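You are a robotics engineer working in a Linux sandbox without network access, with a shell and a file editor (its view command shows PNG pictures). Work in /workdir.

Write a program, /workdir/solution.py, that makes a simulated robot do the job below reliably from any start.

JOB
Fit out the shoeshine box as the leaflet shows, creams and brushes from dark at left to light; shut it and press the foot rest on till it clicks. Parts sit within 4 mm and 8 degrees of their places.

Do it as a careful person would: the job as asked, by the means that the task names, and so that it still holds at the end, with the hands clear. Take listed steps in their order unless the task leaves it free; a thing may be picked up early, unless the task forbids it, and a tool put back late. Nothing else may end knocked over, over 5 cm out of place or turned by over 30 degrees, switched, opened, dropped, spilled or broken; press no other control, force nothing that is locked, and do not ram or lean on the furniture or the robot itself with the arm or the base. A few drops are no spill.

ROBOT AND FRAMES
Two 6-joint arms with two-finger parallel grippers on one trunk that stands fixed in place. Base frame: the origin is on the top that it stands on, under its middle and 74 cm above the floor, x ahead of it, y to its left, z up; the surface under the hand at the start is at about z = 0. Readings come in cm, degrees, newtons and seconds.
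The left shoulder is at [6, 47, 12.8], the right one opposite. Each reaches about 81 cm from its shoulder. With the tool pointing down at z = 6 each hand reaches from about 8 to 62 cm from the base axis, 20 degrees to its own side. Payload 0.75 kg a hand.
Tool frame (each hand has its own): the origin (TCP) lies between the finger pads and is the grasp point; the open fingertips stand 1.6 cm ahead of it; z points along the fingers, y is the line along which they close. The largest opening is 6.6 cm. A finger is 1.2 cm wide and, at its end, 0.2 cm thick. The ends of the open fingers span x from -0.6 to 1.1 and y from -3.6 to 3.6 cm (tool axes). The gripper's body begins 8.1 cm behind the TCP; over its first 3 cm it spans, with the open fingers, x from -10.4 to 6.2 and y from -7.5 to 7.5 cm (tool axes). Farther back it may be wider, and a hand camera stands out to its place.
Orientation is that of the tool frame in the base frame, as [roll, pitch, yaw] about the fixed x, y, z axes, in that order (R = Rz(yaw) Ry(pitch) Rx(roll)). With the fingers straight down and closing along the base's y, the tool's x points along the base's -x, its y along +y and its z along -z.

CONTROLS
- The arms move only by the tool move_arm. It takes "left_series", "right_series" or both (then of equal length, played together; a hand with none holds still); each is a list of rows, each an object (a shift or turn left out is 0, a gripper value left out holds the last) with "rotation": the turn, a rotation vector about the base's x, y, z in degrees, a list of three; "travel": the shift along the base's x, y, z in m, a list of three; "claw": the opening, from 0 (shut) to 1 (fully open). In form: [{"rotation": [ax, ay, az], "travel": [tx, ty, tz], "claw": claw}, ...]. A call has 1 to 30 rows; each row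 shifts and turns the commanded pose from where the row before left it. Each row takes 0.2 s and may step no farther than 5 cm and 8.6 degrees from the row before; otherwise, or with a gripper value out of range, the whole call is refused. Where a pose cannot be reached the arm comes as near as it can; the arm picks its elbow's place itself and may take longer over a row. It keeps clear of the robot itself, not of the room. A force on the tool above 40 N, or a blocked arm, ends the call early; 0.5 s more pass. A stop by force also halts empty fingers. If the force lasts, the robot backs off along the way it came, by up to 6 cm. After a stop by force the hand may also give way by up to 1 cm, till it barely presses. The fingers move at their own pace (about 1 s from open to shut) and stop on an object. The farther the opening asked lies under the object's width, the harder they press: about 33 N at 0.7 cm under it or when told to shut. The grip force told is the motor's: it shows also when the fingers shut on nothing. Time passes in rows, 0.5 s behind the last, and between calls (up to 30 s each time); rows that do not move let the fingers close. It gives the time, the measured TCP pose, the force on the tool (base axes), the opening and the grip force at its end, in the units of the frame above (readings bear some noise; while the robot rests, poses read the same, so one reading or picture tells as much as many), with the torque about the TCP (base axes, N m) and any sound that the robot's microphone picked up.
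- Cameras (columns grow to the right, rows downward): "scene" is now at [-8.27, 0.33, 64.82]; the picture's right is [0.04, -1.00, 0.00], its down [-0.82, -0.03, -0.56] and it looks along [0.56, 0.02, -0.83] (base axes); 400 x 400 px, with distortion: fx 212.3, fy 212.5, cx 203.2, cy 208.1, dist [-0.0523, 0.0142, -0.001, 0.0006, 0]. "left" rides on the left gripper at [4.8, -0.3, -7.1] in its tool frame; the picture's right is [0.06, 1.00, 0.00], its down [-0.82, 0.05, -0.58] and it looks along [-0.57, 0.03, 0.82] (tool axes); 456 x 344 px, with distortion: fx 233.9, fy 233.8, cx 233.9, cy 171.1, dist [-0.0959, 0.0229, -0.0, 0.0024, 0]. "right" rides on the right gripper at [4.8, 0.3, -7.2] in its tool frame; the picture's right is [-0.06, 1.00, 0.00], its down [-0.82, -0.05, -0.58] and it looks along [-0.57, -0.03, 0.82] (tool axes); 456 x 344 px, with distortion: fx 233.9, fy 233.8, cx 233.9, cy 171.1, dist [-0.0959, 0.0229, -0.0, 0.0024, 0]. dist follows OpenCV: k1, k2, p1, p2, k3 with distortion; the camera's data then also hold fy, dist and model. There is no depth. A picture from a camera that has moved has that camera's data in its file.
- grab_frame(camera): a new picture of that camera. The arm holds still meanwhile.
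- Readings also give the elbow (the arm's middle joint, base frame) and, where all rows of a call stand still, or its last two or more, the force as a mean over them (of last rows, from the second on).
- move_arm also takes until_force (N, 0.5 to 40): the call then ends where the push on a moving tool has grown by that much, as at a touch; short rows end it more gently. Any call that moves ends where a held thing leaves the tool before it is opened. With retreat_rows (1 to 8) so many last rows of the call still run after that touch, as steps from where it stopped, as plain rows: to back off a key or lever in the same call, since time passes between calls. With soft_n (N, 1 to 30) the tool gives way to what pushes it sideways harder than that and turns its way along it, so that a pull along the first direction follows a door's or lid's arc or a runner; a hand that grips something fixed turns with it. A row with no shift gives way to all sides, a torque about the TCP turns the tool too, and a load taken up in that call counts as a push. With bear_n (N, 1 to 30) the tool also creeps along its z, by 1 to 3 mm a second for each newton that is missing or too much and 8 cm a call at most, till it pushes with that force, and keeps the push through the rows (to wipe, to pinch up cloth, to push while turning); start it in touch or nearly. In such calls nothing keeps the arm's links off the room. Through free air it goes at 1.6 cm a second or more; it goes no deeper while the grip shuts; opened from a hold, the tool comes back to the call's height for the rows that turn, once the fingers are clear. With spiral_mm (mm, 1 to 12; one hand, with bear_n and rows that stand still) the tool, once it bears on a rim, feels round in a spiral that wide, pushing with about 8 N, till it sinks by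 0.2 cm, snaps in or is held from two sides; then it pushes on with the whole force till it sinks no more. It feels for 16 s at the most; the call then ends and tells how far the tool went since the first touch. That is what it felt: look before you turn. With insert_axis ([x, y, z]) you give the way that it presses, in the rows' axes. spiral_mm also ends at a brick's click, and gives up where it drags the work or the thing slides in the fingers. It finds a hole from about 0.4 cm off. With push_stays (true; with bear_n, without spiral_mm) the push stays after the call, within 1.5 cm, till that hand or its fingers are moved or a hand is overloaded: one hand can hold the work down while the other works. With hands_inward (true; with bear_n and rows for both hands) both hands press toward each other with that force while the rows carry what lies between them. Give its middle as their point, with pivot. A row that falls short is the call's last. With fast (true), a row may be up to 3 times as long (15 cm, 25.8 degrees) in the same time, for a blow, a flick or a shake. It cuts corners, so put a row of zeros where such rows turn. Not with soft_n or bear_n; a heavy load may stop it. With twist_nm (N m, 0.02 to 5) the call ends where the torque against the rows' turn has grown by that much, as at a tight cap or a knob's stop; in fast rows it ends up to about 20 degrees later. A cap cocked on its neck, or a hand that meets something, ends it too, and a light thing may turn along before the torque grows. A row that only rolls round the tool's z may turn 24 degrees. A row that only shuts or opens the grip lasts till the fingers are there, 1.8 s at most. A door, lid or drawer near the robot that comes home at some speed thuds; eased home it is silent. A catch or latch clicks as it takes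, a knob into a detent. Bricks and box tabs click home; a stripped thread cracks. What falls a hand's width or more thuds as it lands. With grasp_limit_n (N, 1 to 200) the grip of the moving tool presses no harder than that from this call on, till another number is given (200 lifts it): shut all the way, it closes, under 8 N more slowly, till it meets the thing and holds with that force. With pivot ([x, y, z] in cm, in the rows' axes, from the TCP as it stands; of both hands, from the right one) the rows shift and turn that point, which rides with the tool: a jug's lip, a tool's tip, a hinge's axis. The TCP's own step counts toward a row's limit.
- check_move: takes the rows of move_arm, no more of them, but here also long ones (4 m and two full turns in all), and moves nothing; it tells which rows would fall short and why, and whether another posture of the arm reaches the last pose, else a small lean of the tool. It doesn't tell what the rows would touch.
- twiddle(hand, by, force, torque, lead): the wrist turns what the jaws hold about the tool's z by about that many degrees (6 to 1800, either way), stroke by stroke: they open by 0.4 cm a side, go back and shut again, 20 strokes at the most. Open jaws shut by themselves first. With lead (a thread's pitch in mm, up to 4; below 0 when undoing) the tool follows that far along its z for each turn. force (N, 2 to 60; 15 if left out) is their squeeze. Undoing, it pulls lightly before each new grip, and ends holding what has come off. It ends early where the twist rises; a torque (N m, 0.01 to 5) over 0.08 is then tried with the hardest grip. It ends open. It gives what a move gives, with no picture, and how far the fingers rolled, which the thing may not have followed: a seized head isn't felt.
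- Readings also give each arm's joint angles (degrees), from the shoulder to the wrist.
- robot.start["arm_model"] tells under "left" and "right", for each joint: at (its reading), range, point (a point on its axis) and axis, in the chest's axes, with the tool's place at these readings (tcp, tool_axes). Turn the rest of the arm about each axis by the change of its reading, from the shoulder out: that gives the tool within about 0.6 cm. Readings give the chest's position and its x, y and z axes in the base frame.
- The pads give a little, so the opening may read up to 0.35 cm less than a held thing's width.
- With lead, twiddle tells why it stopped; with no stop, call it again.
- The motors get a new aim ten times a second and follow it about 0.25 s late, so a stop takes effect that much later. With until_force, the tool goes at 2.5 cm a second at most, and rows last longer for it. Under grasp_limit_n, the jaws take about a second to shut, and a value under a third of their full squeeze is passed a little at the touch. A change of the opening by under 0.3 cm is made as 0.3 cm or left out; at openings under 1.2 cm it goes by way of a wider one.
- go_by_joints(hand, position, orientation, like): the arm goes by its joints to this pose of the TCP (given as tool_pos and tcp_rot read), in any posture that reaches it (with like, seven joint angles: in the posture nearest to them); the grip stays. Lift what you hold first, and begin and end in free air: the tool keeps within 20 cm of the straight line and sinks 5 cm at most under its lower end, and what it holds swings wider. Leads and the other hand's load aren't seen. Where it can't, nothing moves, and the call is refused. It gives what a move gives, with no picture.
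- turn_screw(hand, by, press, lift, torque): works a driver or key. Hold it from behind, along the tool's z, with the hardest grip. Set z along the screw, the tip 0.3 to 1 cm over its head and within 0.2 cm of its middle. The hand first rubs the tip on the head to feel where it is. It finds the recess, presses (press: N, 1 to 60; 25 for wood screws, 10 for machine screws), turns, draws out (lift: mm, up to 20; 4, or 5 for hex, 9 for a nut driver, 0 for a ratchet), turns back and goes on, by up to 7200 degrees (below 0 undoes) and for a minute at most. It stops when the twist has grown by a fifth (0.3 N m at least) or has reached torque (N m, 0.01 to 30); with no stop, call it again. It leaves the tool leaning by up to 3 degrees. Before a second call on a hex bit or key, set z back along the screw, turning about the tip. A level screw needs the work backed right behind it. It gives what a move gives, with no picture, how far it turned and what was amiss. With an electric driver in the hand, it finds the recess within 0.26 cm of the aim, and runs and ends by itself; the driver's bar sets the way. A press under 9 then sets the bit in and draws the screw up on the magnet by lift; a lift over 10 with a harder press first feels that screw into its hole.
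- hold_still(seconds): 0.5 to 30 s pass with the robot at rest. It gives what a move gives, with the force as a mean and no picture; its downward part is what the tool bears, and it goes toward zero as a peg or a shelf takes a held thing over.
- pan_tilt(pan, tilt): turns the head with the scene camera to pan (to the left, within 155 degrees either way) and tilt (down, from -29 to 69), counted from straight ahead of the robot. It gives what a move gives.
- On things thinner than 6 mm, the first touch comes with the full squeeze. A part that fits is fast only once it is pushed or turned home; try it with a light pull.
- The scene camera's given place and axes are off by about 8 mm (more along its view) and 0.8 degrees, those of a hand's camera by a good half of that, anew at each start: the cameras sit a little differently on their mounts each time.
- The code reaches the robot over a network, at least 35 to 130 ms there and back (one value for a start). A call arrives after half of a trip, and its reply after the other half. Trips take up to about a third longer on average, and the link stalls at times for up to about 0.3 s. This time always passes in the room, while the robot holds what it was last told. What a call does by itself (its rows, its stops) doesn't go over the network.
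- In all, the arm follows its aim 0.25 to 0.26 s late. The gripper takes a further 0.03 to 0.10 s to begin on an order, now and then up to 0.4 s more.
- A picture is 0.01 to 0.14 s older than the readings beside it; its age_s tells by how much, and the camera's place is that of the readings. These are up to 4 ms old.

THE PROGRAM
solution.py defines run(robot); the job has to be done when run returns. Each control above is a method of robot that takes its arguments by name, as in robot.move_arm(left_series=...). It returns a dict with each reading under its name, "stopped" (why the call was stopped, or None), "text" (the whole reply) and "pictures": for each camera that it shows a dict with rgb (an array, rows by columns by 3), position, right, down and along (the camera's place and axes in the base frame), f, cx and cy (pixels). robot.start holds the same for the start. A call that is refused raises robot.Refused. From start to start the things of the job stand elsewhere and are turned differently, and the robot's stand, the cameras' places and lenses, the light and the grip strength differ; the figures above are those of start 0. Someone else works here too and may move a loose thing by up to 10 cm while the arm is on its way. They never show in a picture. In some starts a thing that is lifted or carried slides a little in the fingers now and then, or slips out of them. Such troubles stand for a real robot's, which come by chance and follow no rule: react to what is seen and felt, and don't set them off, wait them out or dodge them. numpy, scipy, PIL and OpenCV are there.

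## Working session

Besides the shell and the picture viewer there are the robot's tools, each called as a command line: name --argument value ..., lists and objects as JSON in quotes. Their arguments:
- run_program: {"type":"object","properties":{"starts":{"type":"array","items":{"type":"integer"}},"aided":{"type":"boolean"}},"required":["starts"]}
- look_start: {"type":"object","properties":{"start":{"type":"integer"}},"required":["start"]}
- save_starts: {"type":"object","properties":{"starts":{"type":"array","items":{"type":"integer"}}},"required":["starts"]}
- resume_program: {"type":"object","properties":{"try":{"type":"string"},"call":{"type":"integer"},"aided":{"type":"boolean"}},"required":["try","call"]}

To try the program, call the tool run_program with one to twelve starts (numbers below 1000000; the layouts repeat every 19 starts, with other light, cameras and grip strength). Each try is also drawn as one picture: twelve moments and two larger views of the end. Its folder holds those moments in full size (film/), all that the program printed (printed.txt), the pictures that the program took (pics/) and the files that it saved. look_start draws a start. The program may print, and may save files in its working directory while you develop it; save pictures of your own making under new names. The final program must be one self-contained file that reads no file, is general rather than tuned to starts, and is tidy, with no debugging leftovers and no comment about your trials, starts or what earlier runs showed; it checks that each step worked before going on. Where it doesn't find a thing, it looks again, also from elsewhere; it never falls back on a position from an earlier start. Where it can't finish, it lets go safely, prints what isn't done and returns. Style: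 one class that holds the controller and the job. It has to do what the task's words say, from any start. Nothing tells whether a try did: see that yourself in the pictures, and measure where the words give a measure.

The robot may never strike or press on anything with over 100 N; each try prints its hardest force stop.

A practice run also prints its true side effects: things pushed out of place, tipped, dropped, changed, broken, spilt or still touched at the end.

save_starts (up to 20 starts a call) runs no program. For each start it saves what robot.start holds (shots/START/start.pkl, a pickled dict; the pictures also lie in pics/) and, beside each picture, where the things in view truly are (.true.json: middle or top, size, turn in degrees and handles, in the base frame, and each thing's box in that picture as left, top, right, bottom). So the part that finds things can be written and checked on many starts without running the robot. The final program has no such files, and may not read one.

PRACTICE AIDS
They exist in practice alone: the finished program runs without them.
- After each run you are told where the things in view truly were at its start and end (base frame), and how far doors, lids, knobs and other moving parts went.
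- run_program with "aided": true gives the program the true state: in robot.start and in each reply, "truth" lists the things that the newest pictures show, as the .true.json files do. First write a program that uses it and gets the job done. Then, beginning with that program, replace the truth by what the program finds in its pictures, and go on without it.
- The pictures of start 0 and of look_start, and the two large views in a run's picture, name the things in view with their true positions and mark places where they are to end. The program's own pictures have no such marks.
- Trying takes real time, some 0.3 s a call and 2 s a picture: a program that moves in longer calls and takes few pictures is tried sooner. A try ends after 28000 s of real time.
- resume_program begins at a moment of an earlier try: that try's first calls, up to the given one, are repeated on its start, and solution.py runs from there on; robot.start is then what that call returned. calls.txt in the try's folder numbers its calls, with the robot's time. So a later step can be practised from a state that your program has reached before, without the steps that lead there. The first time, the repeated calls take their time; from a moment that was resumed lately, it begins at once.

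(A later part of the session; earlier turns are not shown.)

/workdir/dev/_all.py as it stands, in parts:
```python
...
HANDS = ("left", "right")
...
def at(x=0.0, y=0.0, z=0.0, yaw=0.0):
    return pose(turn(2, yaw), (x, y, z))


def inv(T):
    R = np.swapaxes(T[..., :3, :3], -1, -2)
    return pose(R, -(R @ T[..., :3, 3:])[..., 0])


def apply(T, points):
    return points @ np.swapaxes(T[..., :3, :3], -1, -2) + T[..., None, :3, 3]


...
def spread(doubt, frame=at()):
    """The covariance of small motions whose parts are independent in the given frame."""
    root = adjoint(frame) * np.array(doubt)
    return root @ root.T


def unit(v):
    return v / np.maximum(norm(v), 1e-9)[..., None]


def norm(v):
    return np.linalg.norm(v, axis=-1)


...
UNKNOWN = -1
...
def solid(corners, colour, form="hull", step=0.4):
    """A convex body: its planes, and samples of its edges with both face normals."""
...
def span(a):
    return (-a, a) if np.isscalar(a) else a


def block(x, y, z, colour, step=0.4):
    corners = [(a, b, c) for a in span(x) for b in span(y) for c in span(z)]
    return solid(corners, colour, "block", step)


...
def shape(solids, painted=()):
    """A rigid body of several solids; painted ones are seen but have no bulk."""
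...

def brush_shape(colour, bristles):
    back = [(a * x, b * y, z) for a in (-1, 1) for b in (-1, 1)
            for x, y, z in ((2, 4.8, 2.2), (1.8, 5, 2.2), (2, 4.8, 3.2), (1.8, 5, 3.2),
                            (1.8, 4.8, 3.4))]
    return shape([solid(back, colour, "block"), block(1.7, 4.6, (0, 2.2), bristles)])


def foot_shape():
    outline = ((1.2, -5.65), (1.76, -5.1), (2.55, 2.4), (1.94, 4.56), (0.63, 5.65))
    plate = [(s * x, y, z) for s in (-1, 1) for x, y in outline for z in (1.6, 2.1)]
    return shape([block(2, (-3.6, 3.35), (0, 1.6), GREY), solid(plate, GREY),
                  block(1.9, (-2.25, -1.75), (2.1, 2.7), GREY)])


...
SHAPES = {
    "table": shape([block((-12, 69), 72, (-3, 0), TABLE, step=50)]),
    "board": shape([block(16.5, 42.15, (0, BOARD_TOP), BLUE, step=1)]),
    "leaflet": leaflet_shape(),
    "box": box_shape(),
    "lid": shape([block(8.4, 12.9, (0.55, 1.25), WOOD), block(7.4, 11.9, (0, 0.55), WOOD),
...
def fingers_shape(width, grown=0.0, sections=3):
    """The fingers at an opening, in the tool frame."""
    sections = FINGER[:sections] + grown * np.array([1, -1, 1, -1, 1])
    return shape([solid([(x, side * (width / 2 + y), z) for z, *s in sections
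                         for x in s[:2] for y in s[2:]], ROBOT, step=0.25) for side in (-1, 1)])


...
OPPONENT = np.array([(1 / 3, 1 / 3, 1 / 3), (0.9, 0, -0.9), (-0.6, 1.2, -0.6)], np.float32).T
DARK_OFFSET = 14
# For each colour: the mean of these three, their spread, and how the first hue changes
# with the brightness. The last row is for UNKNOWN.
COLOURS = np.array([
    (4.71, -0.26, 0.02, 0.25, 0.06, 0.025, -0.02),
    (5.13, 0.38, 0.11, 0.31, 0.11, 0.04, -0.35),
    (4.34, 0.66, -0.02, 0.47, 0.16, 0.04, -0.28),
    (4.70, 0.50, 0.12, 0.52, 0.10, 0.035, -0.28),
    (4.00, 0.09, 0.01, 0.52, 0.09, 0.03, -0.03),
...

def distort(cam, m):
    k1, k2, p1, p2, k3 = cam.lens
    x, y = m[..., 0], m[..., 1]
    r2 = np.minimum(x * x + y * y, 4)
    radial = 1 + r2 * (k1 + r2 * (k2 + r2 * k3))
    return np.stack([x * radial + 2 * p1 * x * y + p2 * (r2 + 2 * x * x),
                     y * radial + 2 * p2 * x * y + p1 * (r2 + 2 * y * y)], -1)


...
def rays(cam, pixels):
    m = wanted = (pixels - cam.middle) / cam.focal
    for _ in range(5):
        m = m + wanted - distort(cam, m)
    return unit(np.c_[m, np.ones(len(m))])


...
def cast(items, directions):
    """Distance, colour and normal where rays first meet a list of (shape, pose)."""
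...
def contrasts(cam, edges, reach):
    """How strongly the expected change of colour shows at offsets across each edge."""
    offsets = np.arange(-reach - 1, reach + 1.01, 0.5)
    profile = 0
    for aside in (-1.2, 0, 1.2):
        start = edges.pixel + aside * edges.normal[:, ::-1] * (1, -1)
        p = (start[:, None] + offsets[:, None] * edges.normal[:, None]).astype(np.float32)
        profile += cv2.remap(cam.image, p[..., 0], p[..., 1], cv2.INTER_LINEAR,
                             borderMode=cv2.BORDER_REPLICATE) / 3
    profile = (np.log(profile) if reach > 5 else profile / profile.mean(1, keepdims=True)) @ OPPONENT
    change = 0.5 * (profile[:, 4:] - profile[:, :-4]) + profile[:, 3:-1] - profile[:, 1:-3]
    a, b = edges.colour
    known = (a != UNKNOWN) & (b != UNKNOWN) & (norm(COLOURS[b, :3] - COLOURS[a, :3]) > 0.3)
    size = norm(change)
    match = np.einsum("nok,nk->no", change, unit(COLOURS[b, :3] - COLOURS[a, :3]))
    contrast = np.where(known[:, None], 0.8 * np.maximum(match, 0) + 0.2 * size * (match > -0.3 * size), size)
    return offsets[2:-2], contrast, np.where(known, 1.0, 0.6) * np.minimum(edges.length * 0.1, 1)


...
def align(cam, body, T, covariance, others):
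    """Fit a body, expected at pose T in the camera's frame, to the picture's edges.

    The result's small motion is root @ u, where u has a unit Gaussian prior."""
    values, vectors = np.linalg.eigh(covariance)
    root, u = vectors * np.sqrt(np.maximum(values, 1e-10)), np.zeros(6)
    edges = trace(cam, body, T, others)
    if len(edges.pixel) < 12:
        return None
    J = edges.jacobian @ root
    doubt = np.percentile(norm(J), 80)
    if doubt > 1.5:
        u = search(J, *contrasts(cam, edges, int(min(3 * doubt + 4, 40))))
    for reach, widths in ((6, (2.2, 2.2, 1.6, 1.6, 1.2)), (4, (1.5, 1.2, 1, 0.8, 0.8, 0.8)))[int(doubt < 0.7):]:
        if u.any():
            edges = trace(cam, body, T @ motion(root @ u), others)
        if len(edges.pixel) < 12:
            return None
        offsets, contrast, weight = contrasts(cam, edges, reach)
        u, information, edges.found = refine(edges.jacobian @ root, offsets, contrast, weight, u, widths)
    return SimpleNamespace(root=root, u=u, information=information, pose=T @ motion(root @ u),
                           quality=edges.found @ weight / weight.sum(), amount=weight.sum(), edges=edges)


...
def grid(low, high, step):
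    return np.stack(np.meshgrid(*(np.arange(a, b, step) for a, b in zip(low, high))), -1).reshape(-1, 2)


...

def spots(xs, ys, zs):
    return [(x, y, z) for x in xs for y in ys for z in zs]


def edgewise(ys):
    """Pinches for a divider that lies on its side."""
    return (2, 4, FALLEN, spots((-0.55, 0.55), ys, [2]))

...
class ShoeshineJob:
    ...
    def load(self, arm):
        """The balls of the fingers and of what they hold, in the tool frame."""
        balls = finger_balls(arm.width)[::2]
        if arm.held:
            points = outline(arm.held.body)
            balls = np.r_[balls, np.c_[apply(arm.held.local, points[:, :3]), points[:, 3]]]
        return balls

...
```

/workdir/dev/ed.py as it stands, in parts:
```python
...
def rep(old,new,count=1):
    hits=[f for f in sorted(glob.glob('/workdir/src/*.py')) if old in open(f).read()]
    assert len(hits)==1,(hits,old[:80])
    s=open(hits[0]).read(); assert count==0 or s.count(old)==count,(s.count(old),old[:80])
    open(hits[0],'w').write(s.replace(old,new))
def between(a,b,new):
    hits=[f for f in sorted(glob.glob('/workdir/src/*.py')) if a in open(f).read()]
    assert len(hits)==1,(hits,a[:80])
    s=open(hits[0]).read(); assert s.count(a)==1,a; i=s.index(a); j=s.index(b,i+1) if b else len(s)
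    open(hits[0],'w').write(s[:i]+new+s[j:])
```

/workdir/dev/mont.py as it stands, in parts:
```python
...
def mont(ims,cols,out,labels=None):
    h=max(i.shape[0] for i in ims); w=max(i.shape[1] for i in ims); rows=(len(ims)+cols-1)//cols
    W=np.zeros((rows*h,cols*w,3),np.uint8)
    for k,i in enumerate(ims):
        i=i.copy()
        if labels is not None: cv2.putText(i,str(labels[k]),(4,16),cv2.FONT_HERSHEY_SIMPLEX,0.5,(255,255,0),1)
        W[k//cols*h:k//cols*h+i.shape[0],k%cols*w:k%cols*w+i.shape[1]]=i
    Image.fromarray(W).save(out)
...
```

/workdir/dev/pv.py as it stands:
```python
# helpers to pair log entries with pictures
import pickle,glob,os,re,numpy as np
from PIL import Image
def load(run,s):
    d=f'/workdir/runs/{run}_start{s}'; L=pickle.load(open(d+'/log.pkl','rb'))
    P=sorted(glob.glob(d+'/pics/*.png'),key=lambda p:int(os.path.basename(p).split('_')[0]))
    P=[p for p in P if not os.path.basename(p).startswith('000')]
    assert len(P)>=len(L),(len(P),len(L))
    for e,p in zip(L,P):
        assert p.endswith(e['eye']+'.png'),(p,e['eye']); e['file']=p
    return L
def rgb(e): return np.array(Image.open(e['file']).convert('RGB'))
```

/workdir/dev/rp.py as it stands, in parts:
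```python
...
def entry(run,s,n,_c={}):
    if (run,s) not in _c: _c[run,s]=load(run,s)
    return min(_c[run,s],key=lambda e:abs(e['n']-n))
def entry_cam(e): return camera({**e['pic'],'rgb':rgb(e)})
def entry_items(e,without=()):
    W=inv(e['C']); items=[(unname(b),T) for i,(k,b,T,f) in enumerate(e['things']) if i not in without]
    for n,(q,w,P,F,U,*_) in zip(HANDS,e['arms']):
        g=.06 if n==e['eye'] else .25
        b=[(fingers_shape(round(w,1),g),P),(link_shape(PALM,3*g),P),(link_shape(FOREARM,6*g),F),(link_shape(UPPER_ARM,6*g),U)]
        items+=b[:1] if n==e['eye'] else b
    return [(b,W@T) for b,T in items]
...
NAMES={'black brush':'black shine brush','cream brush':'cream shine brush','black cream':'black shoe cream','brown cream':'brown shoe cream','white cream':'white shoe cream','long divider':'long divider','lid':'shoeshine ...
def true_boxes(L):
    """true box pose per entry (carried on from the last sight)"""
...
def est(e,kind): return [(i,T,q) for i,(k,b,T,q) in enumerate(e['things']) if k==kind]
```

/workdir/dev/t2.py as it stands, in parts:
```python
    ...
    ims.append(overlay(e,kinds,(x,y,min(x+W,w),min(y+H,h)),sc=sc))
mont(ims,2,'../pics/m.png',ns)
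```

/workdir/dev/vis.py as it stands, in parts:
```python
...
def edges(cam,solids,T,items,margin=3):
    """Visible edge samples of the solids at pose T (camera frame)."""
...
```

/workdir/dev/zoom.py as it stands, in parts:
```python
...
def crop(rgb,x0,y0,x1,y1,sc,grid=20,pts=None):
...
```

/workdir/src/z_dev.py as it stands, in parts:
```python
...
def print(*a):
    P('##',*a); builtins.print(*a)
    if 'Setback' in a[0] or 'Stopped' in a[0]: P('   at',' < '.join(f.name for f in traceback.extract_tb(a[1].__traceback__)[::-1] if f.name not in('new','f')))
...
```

View /workdir/pics/m.png

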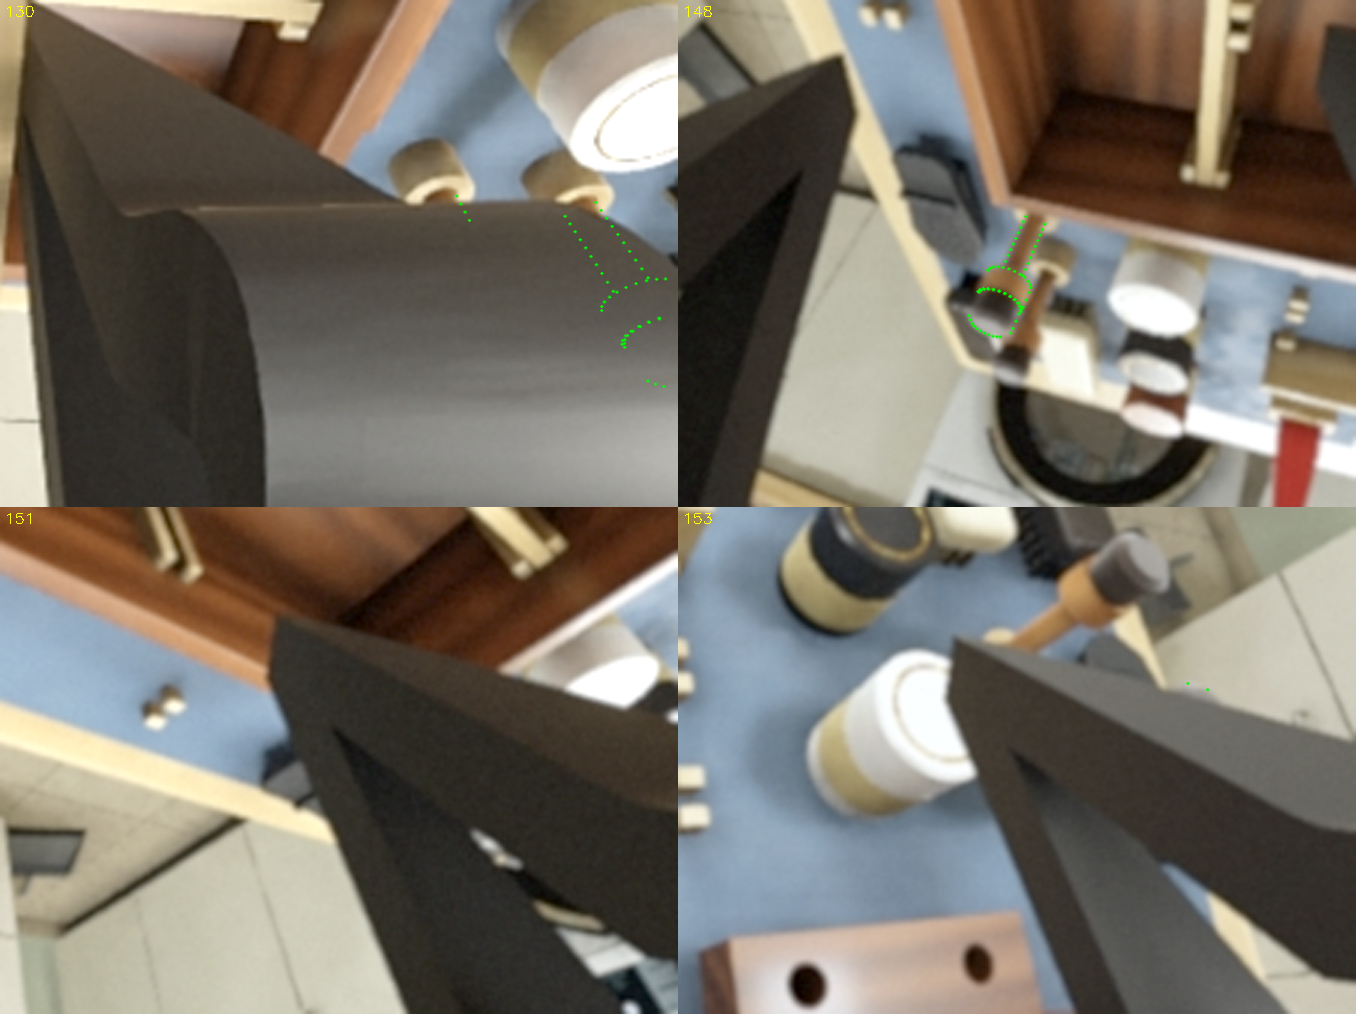

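```bash
cd /workdir/dev && cat > t5.py <<'E'
exec(open('rp.py').read())
ims=[]; tags=[]
for s,n in ((15,130),(15,151),(11,478),(11,470),(14,139),(11,349)):
    e=entry('017',s,n); cam=entry_cam(e); px=grid((0,0),cam.size,1); col=cast(entry_items(e)[len(e['things']):][:1] if e['eye']=='left' else entry_items(e)[-1:],rays(cam,px))[1]
    m=(col==ROBOT).reshape(344,456).astype(np.uint8); edge=cv2.morphologyEx(m,cv2.MORPH_GRADIENT,np.ones((2,2)))>0
    im=crop(rgb(e),0,0,456,344,1,0); im[edge]=(0,255,0); ims.append(im); tags.append('%s %.1f'%(e['eye'],e['arms'][HANDS.index(e['eye'])][1]))
mont(ims,3,'../pics/m.png',tags)
E
python3 t5.py
```

```text
(no output)
```

View /workdir/pics/m.png

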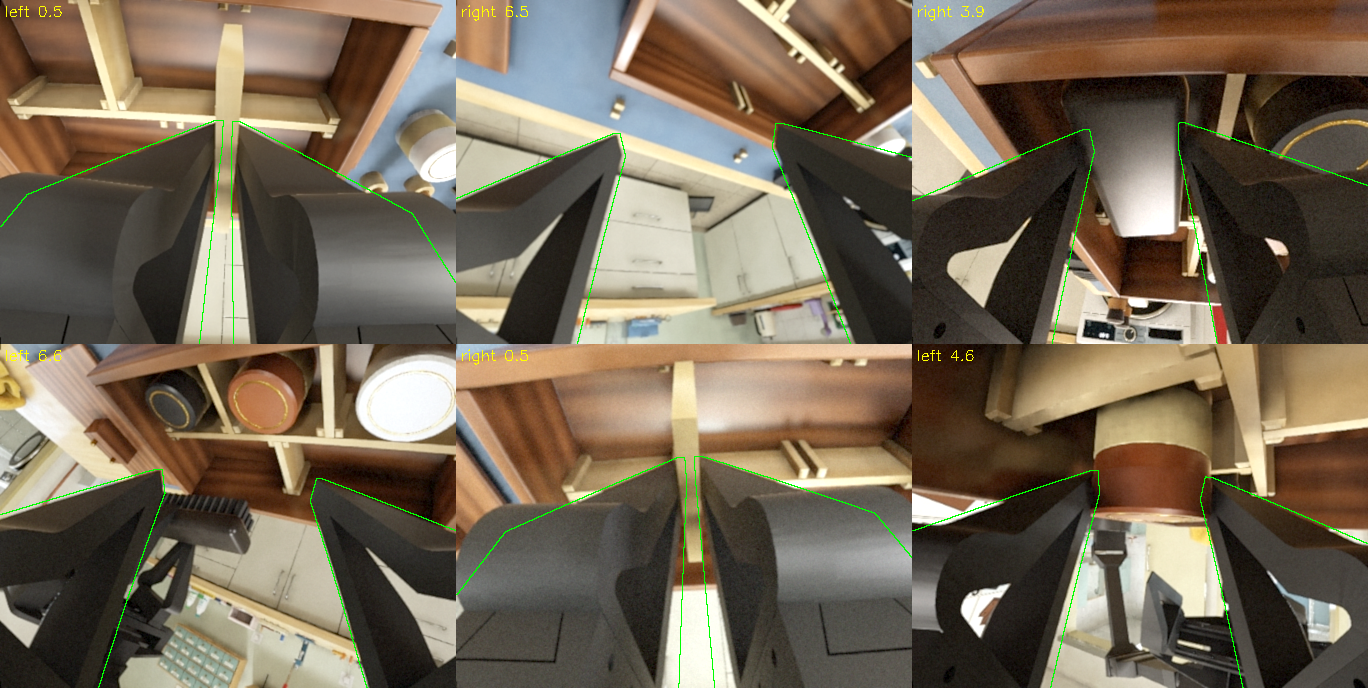

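```bash
cd /workdir/dev && cat > t6.py <<'E'
exec(open('rp.py').read())
def brush(colour,bristles,z0,r,bx,by,n=3):
    a=np.radians(np.linspace(0,90,n))
    arc=[(np.cos(p)*np.cos(q),np.sin(p)*np.cos(q),np.sin(q)) for p in a for q in a]
    back=[(sx*(2-r+r*x),sy*(5-r+r*y),(3.4+z0)/2+sz*((3.4-z0)/2-r+r*z)) for x,y,z in arc for sx in(-1,1) for sy in(-1,1) for sz in(-1,1)]
    return shape([solid(np.unique(np.round(back,4),axis=0),colour,'block'),block(bx,by,(0,z0),bristles)])
V=[]
for s in (11,12,13,14):
    for e in load('017',s):
        if e['step']!=7 or e['eye']=='scene': continue
        for i,T,q in est(e,'black brush'):
            R=inv(e['C'])@T; d=norm(apply(R,SHAPES['black brush'].centre)[0])
            if T[2,3]>10 and q and d>11.5 and q>.42: V.append((s,e['n'],entry_cam(e),R,entry_items(e,[i]),d))
print(len(V))
def score(p):
    b=brush(BLACK,BLACK,*p); out=[]
    for s,n,cam,R,others,d in V:
        f=align(cam,b,R,spread([.3]*3+[2]*3,at(0,0,1.7)),others); out.append(f.quality if f else 0)
    return np.array(out)
old=np.array([align(cam,SHAPES['black brush'],R,spread([.3]*3+[2]*3,at(0,0,1.7)),o).quality for s,n,cam,R,o,d in V]); print('old',old.mean())
p=[1.9,.4,1.7,4.6]; best=score(p).mean(); print(p,best)
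for it in range(2):
  for k,st in enumerate((.15,.12,.07,.1)):
    for sg in (1,-1):
        q=list(p); q[k]=round(q[k]+sg*st/(1+it),3); v=score(q).mean(); print('  ',q,round(v,3))
        if v>best: best,p=v,q; break
print(p,best)
E
time python3 t6.py
```

```text
52
old 0.6429424791979156
[1.9, 0.4, 1.7, 4.6] 0.6558625440548501
   [2.05, 0.4, 1.7, 4.6] 0.655
   [1.75, 0.4, 1.7, 4.6] 0.667
   [1.75, 0.52, 1.7, 4.6] 0.665
   [1.75, 0.28, 1.7, 4.6] 0.652
   [1.75, 0.4, 1.77, 4.6] 0.631
   [1.75, 0.4, 1.63, 4.6] 0.669
   [1.75, 0.4, 1.63, 4.7] 0.671
   [1.825, 0.4, 1.63, 4.7] 0.668
   [1.675, 0.4, 1.63, 4.7] 0.668
   [1.75, 0.46, 1.63, 4.7] 0.674
   [1.75, 0.46, 1.665, 4.7] 0.673
   [1.75, 0.46, 1.595, 4.7] 0.673
   [1.75, 0.46, 1.63, 4.75] 0.671
   [1.75, 0.46, 1.63, 4.65] 0.664
[1.75, 0.46, 1.63, 4.7] 0.6740144133260385
real	0m12.263s
user	0m14.329s
sys	0m0.112s
```

```bash
cd /workdir && cp -r src dev/src_ctx5 && cat dev/ed.py && cat > /tmp/e1.py <<'E'
import sys; sys.path.insert(0,'/workdir/dev')
from ed import *
between('def brush_shape(','def foot_shape(','''def brush_shape(colour, bristles):
    bulges = 0.45 * unit(np.array(spots(*[(-1, 0, 1)] * 3)))
    back = (np.array(spots((-1.55, 1.55), (-4.55, 4.55), (2.22, 2.95)))[:, None] + bulges).reshape(-1, 3)
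    return shape([solid(back, colour, "block"), block(1.63, 4.7, (0, 1.77), bristles)])


''')
rep('''def spots(xs, ys, zs):
    return [(x, y, z) for x in xs for y in ys for z in zs]


''','')
rep('''def block(x, y, z, colour, step=0.4):
    corners = [(a, b, c) for a in span(x) for b in span(y) for c in span(z)]
    return solid(corners, colour, "block", step)
''','''def spots(xs, ys, zs):
    return [(x, y, z) for x in xs for y in ys for z in zs]


def block(x, y, z, colour, step=0.4):
    return solid(spots(span(x), span(y), span(z)), colour, "block", step)
''')
rep('''    known = (a != UNKNOWN) & (b != UNKNOWN) & (norm(COLOURS[b, :3] - COLOURS[a, :3]) > 0.3)
    size = norm(change)
    match = np.einsum("nok,nk->no", change, unit(COLOURS[b, :3] - COLOURS[a, :3]))
''','''    expected, size = COLOURS[b, :3] - COLOURS[a, :3], norm(change)
    known = (a != UNKNOWN) & (b != UNKNOWN) & (norm(expected) > 0.3)
    shining = expected + np.outer(1 * (b == BLACK) - (a == BLACK), (GLOSS, 0, 0))
    match = np.einsum("nok,snk->sno", change, unit(np.array([expected, shining]))).max(0)
''')
rep('''DARK_OFFSET = 14
''','''DARK_OFFSET = 14
GLOSS = 1.0  # how much brighter a black face may look where it mirrors a light
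''')
rep('''def distort(cam, m):''','''def halved(cam):
    """The picture at half its resolution, for things so near that the models are too coarse."""
    image = cv2.resize(cam.image, None, fx=0.5, fy=0.5, interpolation=cv2.INTER_AREA)
    return SimpleNamespace(image=image, size=cam.size // 2, focal=cam.focal / 2, middle=cam.middle / 2 - 0.25,
                           lens=cam.lens)


def distort(cam, m):''')
rep('''    J = edges.jacobian @ root
    doubt =''','''    if np.median(edges.length) > NEAR and body.seen[0].colour != ROBOT:
        return align(halved(cam), body, T, covariance, others)
    J = edges.jacobian @ root
    doubt =''')
rep('''GLOSS = 1.0''','''NEAR = 19  # pixels to a cm from which on a thing counts as near
GLOSS = 1.0''')
rep('''    return shape([solid([(x, side * (width / 2 + y), z) for z, *s in sections
                         for x in s[:2] for y in s[2:]], ROBOT, step=0.25) for side in (-1, 1)])
''','''    fingers = [solid([(x, side * (width / 2 + y), z) for z, *s in sections for x in s[:2] for y in s[2:]],
                     ROBOT, step=0.25) for side in (-1, 1)]
    knuckles = [block((0, 2.75), side * (width / 2 + np.array([1, 4.5])), (-7, -4.05), ROBOT) for side in (-1, 1)]
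    return shape(fingers, knuckles if grown else ())
''')
E
python3 /tmp/e1.py && cd dev && cat > t7.py <<'E'
exec(open('rp.py').read())
C=[]
for s in (11,13,14):
    L=load('017',s); B=true_boxes(L)
    for e,b in zip(L,B):
        for kind,seatz in (('black brush',3.4),('black cream',4.3)):
            tr=[t for t in e['truth'] or [] if t['name']==NAMES[kind]]
            if not tr or abs(tr[0]['centre'][2]-seatz)>.05 or e['eye']=='scene' or not est(e,kind): continue
            if kind=='black cream' and e['n']%4: continue
            t=tr[0]; T=est(e,'box')[0][1]@inv(b)@at(*t['centre'][:2],1.7,t['yaw']-90); i=est(e,kind)[0][0]
            C.append((kind,s,e['n'],entry_cam(e),inv(e['C'])@T,entry_items(e,[i]),T))
for GLOSS in (0,.7,1,1.4):
    R={}
    for kind,s,n,cam,T,others,W in C:
        out=[]
        for d in ((.25,.25,.03,.3,.3,1.5),(.5,.5,1.2,4,4,4)):
            f=align(cam,SHAPES[kind],T,spread(d,at(0,0,1.7)),others)
            if f and f.amount>8: out+=[f.quality,*(apply(W@inv(T)@f.pose,SHAPES[kind].centre)-apply(W,SHAPES[kind].centre))[0]]
        if len(out)==8:
            R.setdefault(kind,[]).append(out)
            if GLOSS==1 and kind=='black brush': print('   ',s,n,np.array(out))
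    for k,v in R.items(): v=np.array(v); print(GLOSS,k,len(v),'q',v[:,[0,4]].mean(0),'qmin %.2f'%v[:,0].min(),'rms',np.sqrt((v**2).mean(0))[[1,2,5,6,7]])
E
python3 t7.py
```

```text
import glob
def rep(old,new,count=1):
    hits=[f for f in sorted(glob.glob('/workdir/src/*.py')) if old in open(f).read()]
    assert len(hits)==1,(hits,old[:80])
    s=open(hits[0]).read(); assert count==0 or s.count(old)==count,(s.count(old),old[:80])
    open(hits[0],'w').write(s.replace(old,new))
def between(a,b,new):
    hits=[f for f in sorted(glob.glob('/workdir/src/*.py')) if a in open(f).read()]
    assert len(hits)==1,(hits,a[:80])
    s=open(hits[0]).read(); assert s.count(a)==1,a; i=s.index(a); j=s.index(b,i+1) if b else len(s)
    open(hits[0],'w').write(s[:i]+new+s[j:])
0 black cream 25 q [0.43 0.48] qmin 0.24 rms [0.26 0.21 0.41 0.48 0.89]
0 black brush 12 q [0.33 0.51] qmin 0.19 rms [0.4  0.27 0.94 0.47 1.33]
0.7 black cream 25 q [0.64 0.68] qmin 0.46 rms [0.07 0.08 0.13 0.13 1.19]
0.7 black brush 12 q [0.66 0.75] qmin 0.49 rms [0.09 0.05 0.57 0.36 0.92]
    11 483 [ 0.79  0.05 -0.01  0.    0.8   0.03  0.04  0.02]
    11 484 [ 0.8   0.04 -0.02  0.01  0.86  0.01  0.8  -1.07]
    11 488 [ 0.56 -0.01 -0.02 -0.    0.75  0.36  0.55 -0.69]
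    11 490 [ 0.59 -0.02 -0.   -0.    0.73  0.36  0.53 -0.6 ]
    13 616 [ 0.84 -0.01 -0.09 -0.    0.85  0.09 -0.19 -0.08]
    13 617 [ 0.78 -0.02  0.05  0.01  0.9  -0.2  -0.61 -1.4 ]
    13 621 [ 0.75 -0.2  -0.08 -0.    0.83  0.02  0.09 -0.28]
    13 623 [ 0.8  -0.18 -0.09 -0.    0.72 -0.9   0.41  0.92]
    14 592 [ 0.83  0.1  -0.03  0.    0.83  0.12 -0.02 -0.  ]
    14 593 [ 0.59  0.04  0.02  0.01  0.66  0.03 -0.08  0.23]
    14 597 [ 0.55  0.01  0.04 -0.    0.71  0.29  0.43 -0.43]
    14 599 [ 0.59 -0.07  0.06 -0.01  0.78  0.05  0.14 -0.31]
1 black cream 24 q [0.65 0.69] qmin 0.50 rms [0.07 0.08 0.17 0.17 1.23]
1 black brush 12 q [0.71 0.78] qmin 0.55 rms [0.09 0.05 0.32 0.41 0.66]
1.4 black cream 25 q [0.66 0.7 ] qmin 0.47 rms [0.07 0.07 0.18 0.16 1.2 ]
1.4 black brush 12 q [0.71 0.81] qmin 0.55 rms [0.09 0.05 0.18 0.38 0.61]
```

```bash
cd /workdir && f(){ cut -c1-200 | sed 's/bad: \[\]//; s/ box [.0-9]* | / /; s/  */ /g; s/None None//'; }; sed -n '/^STEP 7 /,$p' runs/017_start12/dev.txt | grep -v '^    ' | f | head -22;  sed -n '/^STEP 7 /,$p' runs/017_start12/dev.txt | grep -E '^ (way|put|holds)' | f | head -24
```

```text
STEP 7 black brush call 440 clock 837.0 cpu 74
 plan left 10.15 p[63.4 34.2 4.6] z[-0.04 -0.64 -0.77] cam[ 0. 0.8 -0.6] [ 0. 57. 41. -40. 86. 98.]
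 look 445 scene  
 adopt 446 left black brush [ 63.3 36.8 0.8 0. -0.1 179.5] q0.70 g3.6 sh0.69 sc208
 look 446 left q 0.00 [ 63.34 36.78 0.78 0.02 -0.12 179.51] bad: ['black brush']
## Setback: the left arm cannot move straight there
 at glide < take_hold < pick_up < do_step < work
RECOVER 446
 look 448 scene  
STEP 7 black brush call 448 clock 857.1 cpu 76
 plan left 9.75 p[63.4 38.5 4.6] z[-0. -0.64 -0.77] cam[ 0. 0.8 -0.6] [ 4. 55. 44. -40. 86. 100.]
 look 450 scene  
 look 451 left q 0.53 [ 63.45 36.71 0.73 0.06 0.25 179.67] 
 look 453 left box None | q 0.56 [ 63.43 36.75 0.73 0.12 0.88 179.69] 
 holds 456 left width 3.89 miss [ 0.02 -0.03 -0.01 0.29 -0.17 -0.22]
 look 458 left box None | q 0.00 [ 63.2 36.56 3.02 0.52 1.57 179.41] bad: ['black brush']
 way 7.37 p[ 0. -1.6 3.8] z[-0. 0.64 -0.77] cam[-0. -0.8 -0.6] -> p[0. 3.5 3. ] z[ 0. -1. 0.] cam[ 0. -0. -1.] at [ 41. 8. 14. 13. 0. 160.]
 look 460 left q 0.42 [ 40.82 8.09 14.63 13.08 3.2 160.1 ] 
 plan right 7.37 p[40.2 4.8 17.9] z[ 0.33 0.94 -0.07] cam[-0.2 -0. -1. ] [ 50. 27. 99. 145. 38. -143.]
 look 464 right q 0.58 [ 40.72 7.74 15.42 13.42 6.87 160.48] 
 look 466 right box None | q 0.50 [ 40.63 7.73 15.49 13.74 6.75 159.97] 
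 holds 468 right width 3.89 miss [ 0. 0.06 -0. -0. 0.19 0.04]
 holds 456 left width 3.89 miss [ 0.02 -0.03 -0.01 0.29 -0.17 -0.22]
 way 7.37 p[ 0. -1.6 3.8] z[-0. 0.64 -0.77] cam[-0. -0.8 -0.6] -> p[0. 3.5 3. ] z[ 0. -1. 0.] cam[ 0. -0. -1.] at [ 41. 8. 14. 13. 0. 160.]
 holds 468 right width 3.89 miss [ 0. 0.06 -0. -0. 0.19 0.04]
 way 4.93 p[0. 3.6 3.2] z[ 0.01 -1. 0.05] cam[ 0. -0. -1.] -> p[ 0. -1.6 1.6] z[0. 0.64 0.77] cam[ 0. -0.8 0.6] at [ 46. 9. 23. 103. -34. 138.]
 holds 484 left width 3.89 miss [ 0. 0.12 -0.08 -0.31 -0.6 0.09]
 way 2.30 p[-0. -1.5 1.8] z[-0. 0.57 0.82] cam[ 0. -0.8 0.6] -> p[0. 2.9 3.7] z[-0. -0.17 -0.98] cam[-0. -1. 0.2] at [ 47. 10. 17. -7. 73. -157.]
 holds 498 right width 3.89 miss [ 0.06 -0.02 -0.03 0.09 0.15 -0.16]
 way 4.76 p[0. 2.7 2.9] z[ 0. -0.23 -0.97] cam[-0. -1. 0.2] -> p[-0. -1.6 1.6] z[0. 0. 1.] cam[ 0. 1. -0.] at [40. 10. 17. 91. 2. 19.]
 holds 512 left width 3.94 miss [ 0.08 0.02 -0.01 0.2 -0.33 0.33]
 way 2.23 p[ 0. -1.6 1.6] z[-0. 0.01 1. ] cam[ 0. 1. -0.] -> p[0. 4. 3.8] z[ 0. 0. -1.] cam[-0. -1. -0.] at [41. 10. 17. 93. -8. -7.]
 holds 525 right width 3.94 miss [ 0.01 -0.14 0.02 0.09 0.24 -0.01]
 put right [ 0. 0. 0.71 -9.42 -0. 179.75] p[ 50.3 -10.9 6.1] z[ 0.11 -0.05 -0.99] cam[ 0. 1. -0.] [ 41. 48. 48. -6. 82. 133.]
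 way 4.61 p[-0. 4.3 3.2] z[-0.02 -0.09 -1. ] cam[ 0. -1. 0.1] -> p[-0. -0.7 1.8] z[0. 0.34 0.94] cam[ 0. 0.9 -0.3] at [ 40. -6. 19. -5. 97. -146.]
 holds 546 left width 3.89 miss [-0.01 -0.09 0.04 -0.25 0.18 0.17]
```

```bash
cd /workdir; wc -l src/*; cat build.sh
```

```text
   132 src/a_geo.py
   243 src/b_model.py
   211 src/c_vision.py
   190 src/d_find.py
   237 src/e_plan.py
   389 src/f_job.py
   163 src/g_move.py
   431 src/h_skill.py
    95 src/z_dev.py
  2091 total
#!/bin/bash
# build.sh [dev 'CKPT=None;LAST=13;SKIP=()']
cd /workdir; cat src/[a-y]_*.py > solution.py
if [ "$1" = dev ]; then echo "CKPT=None;RECOVER=False;LAST=13;SKIP=();$2" >> solution.py; cat src/z_dev.py >> solution.py; fi
python3 -m py_compile solution.py && wc -l solution.py
```

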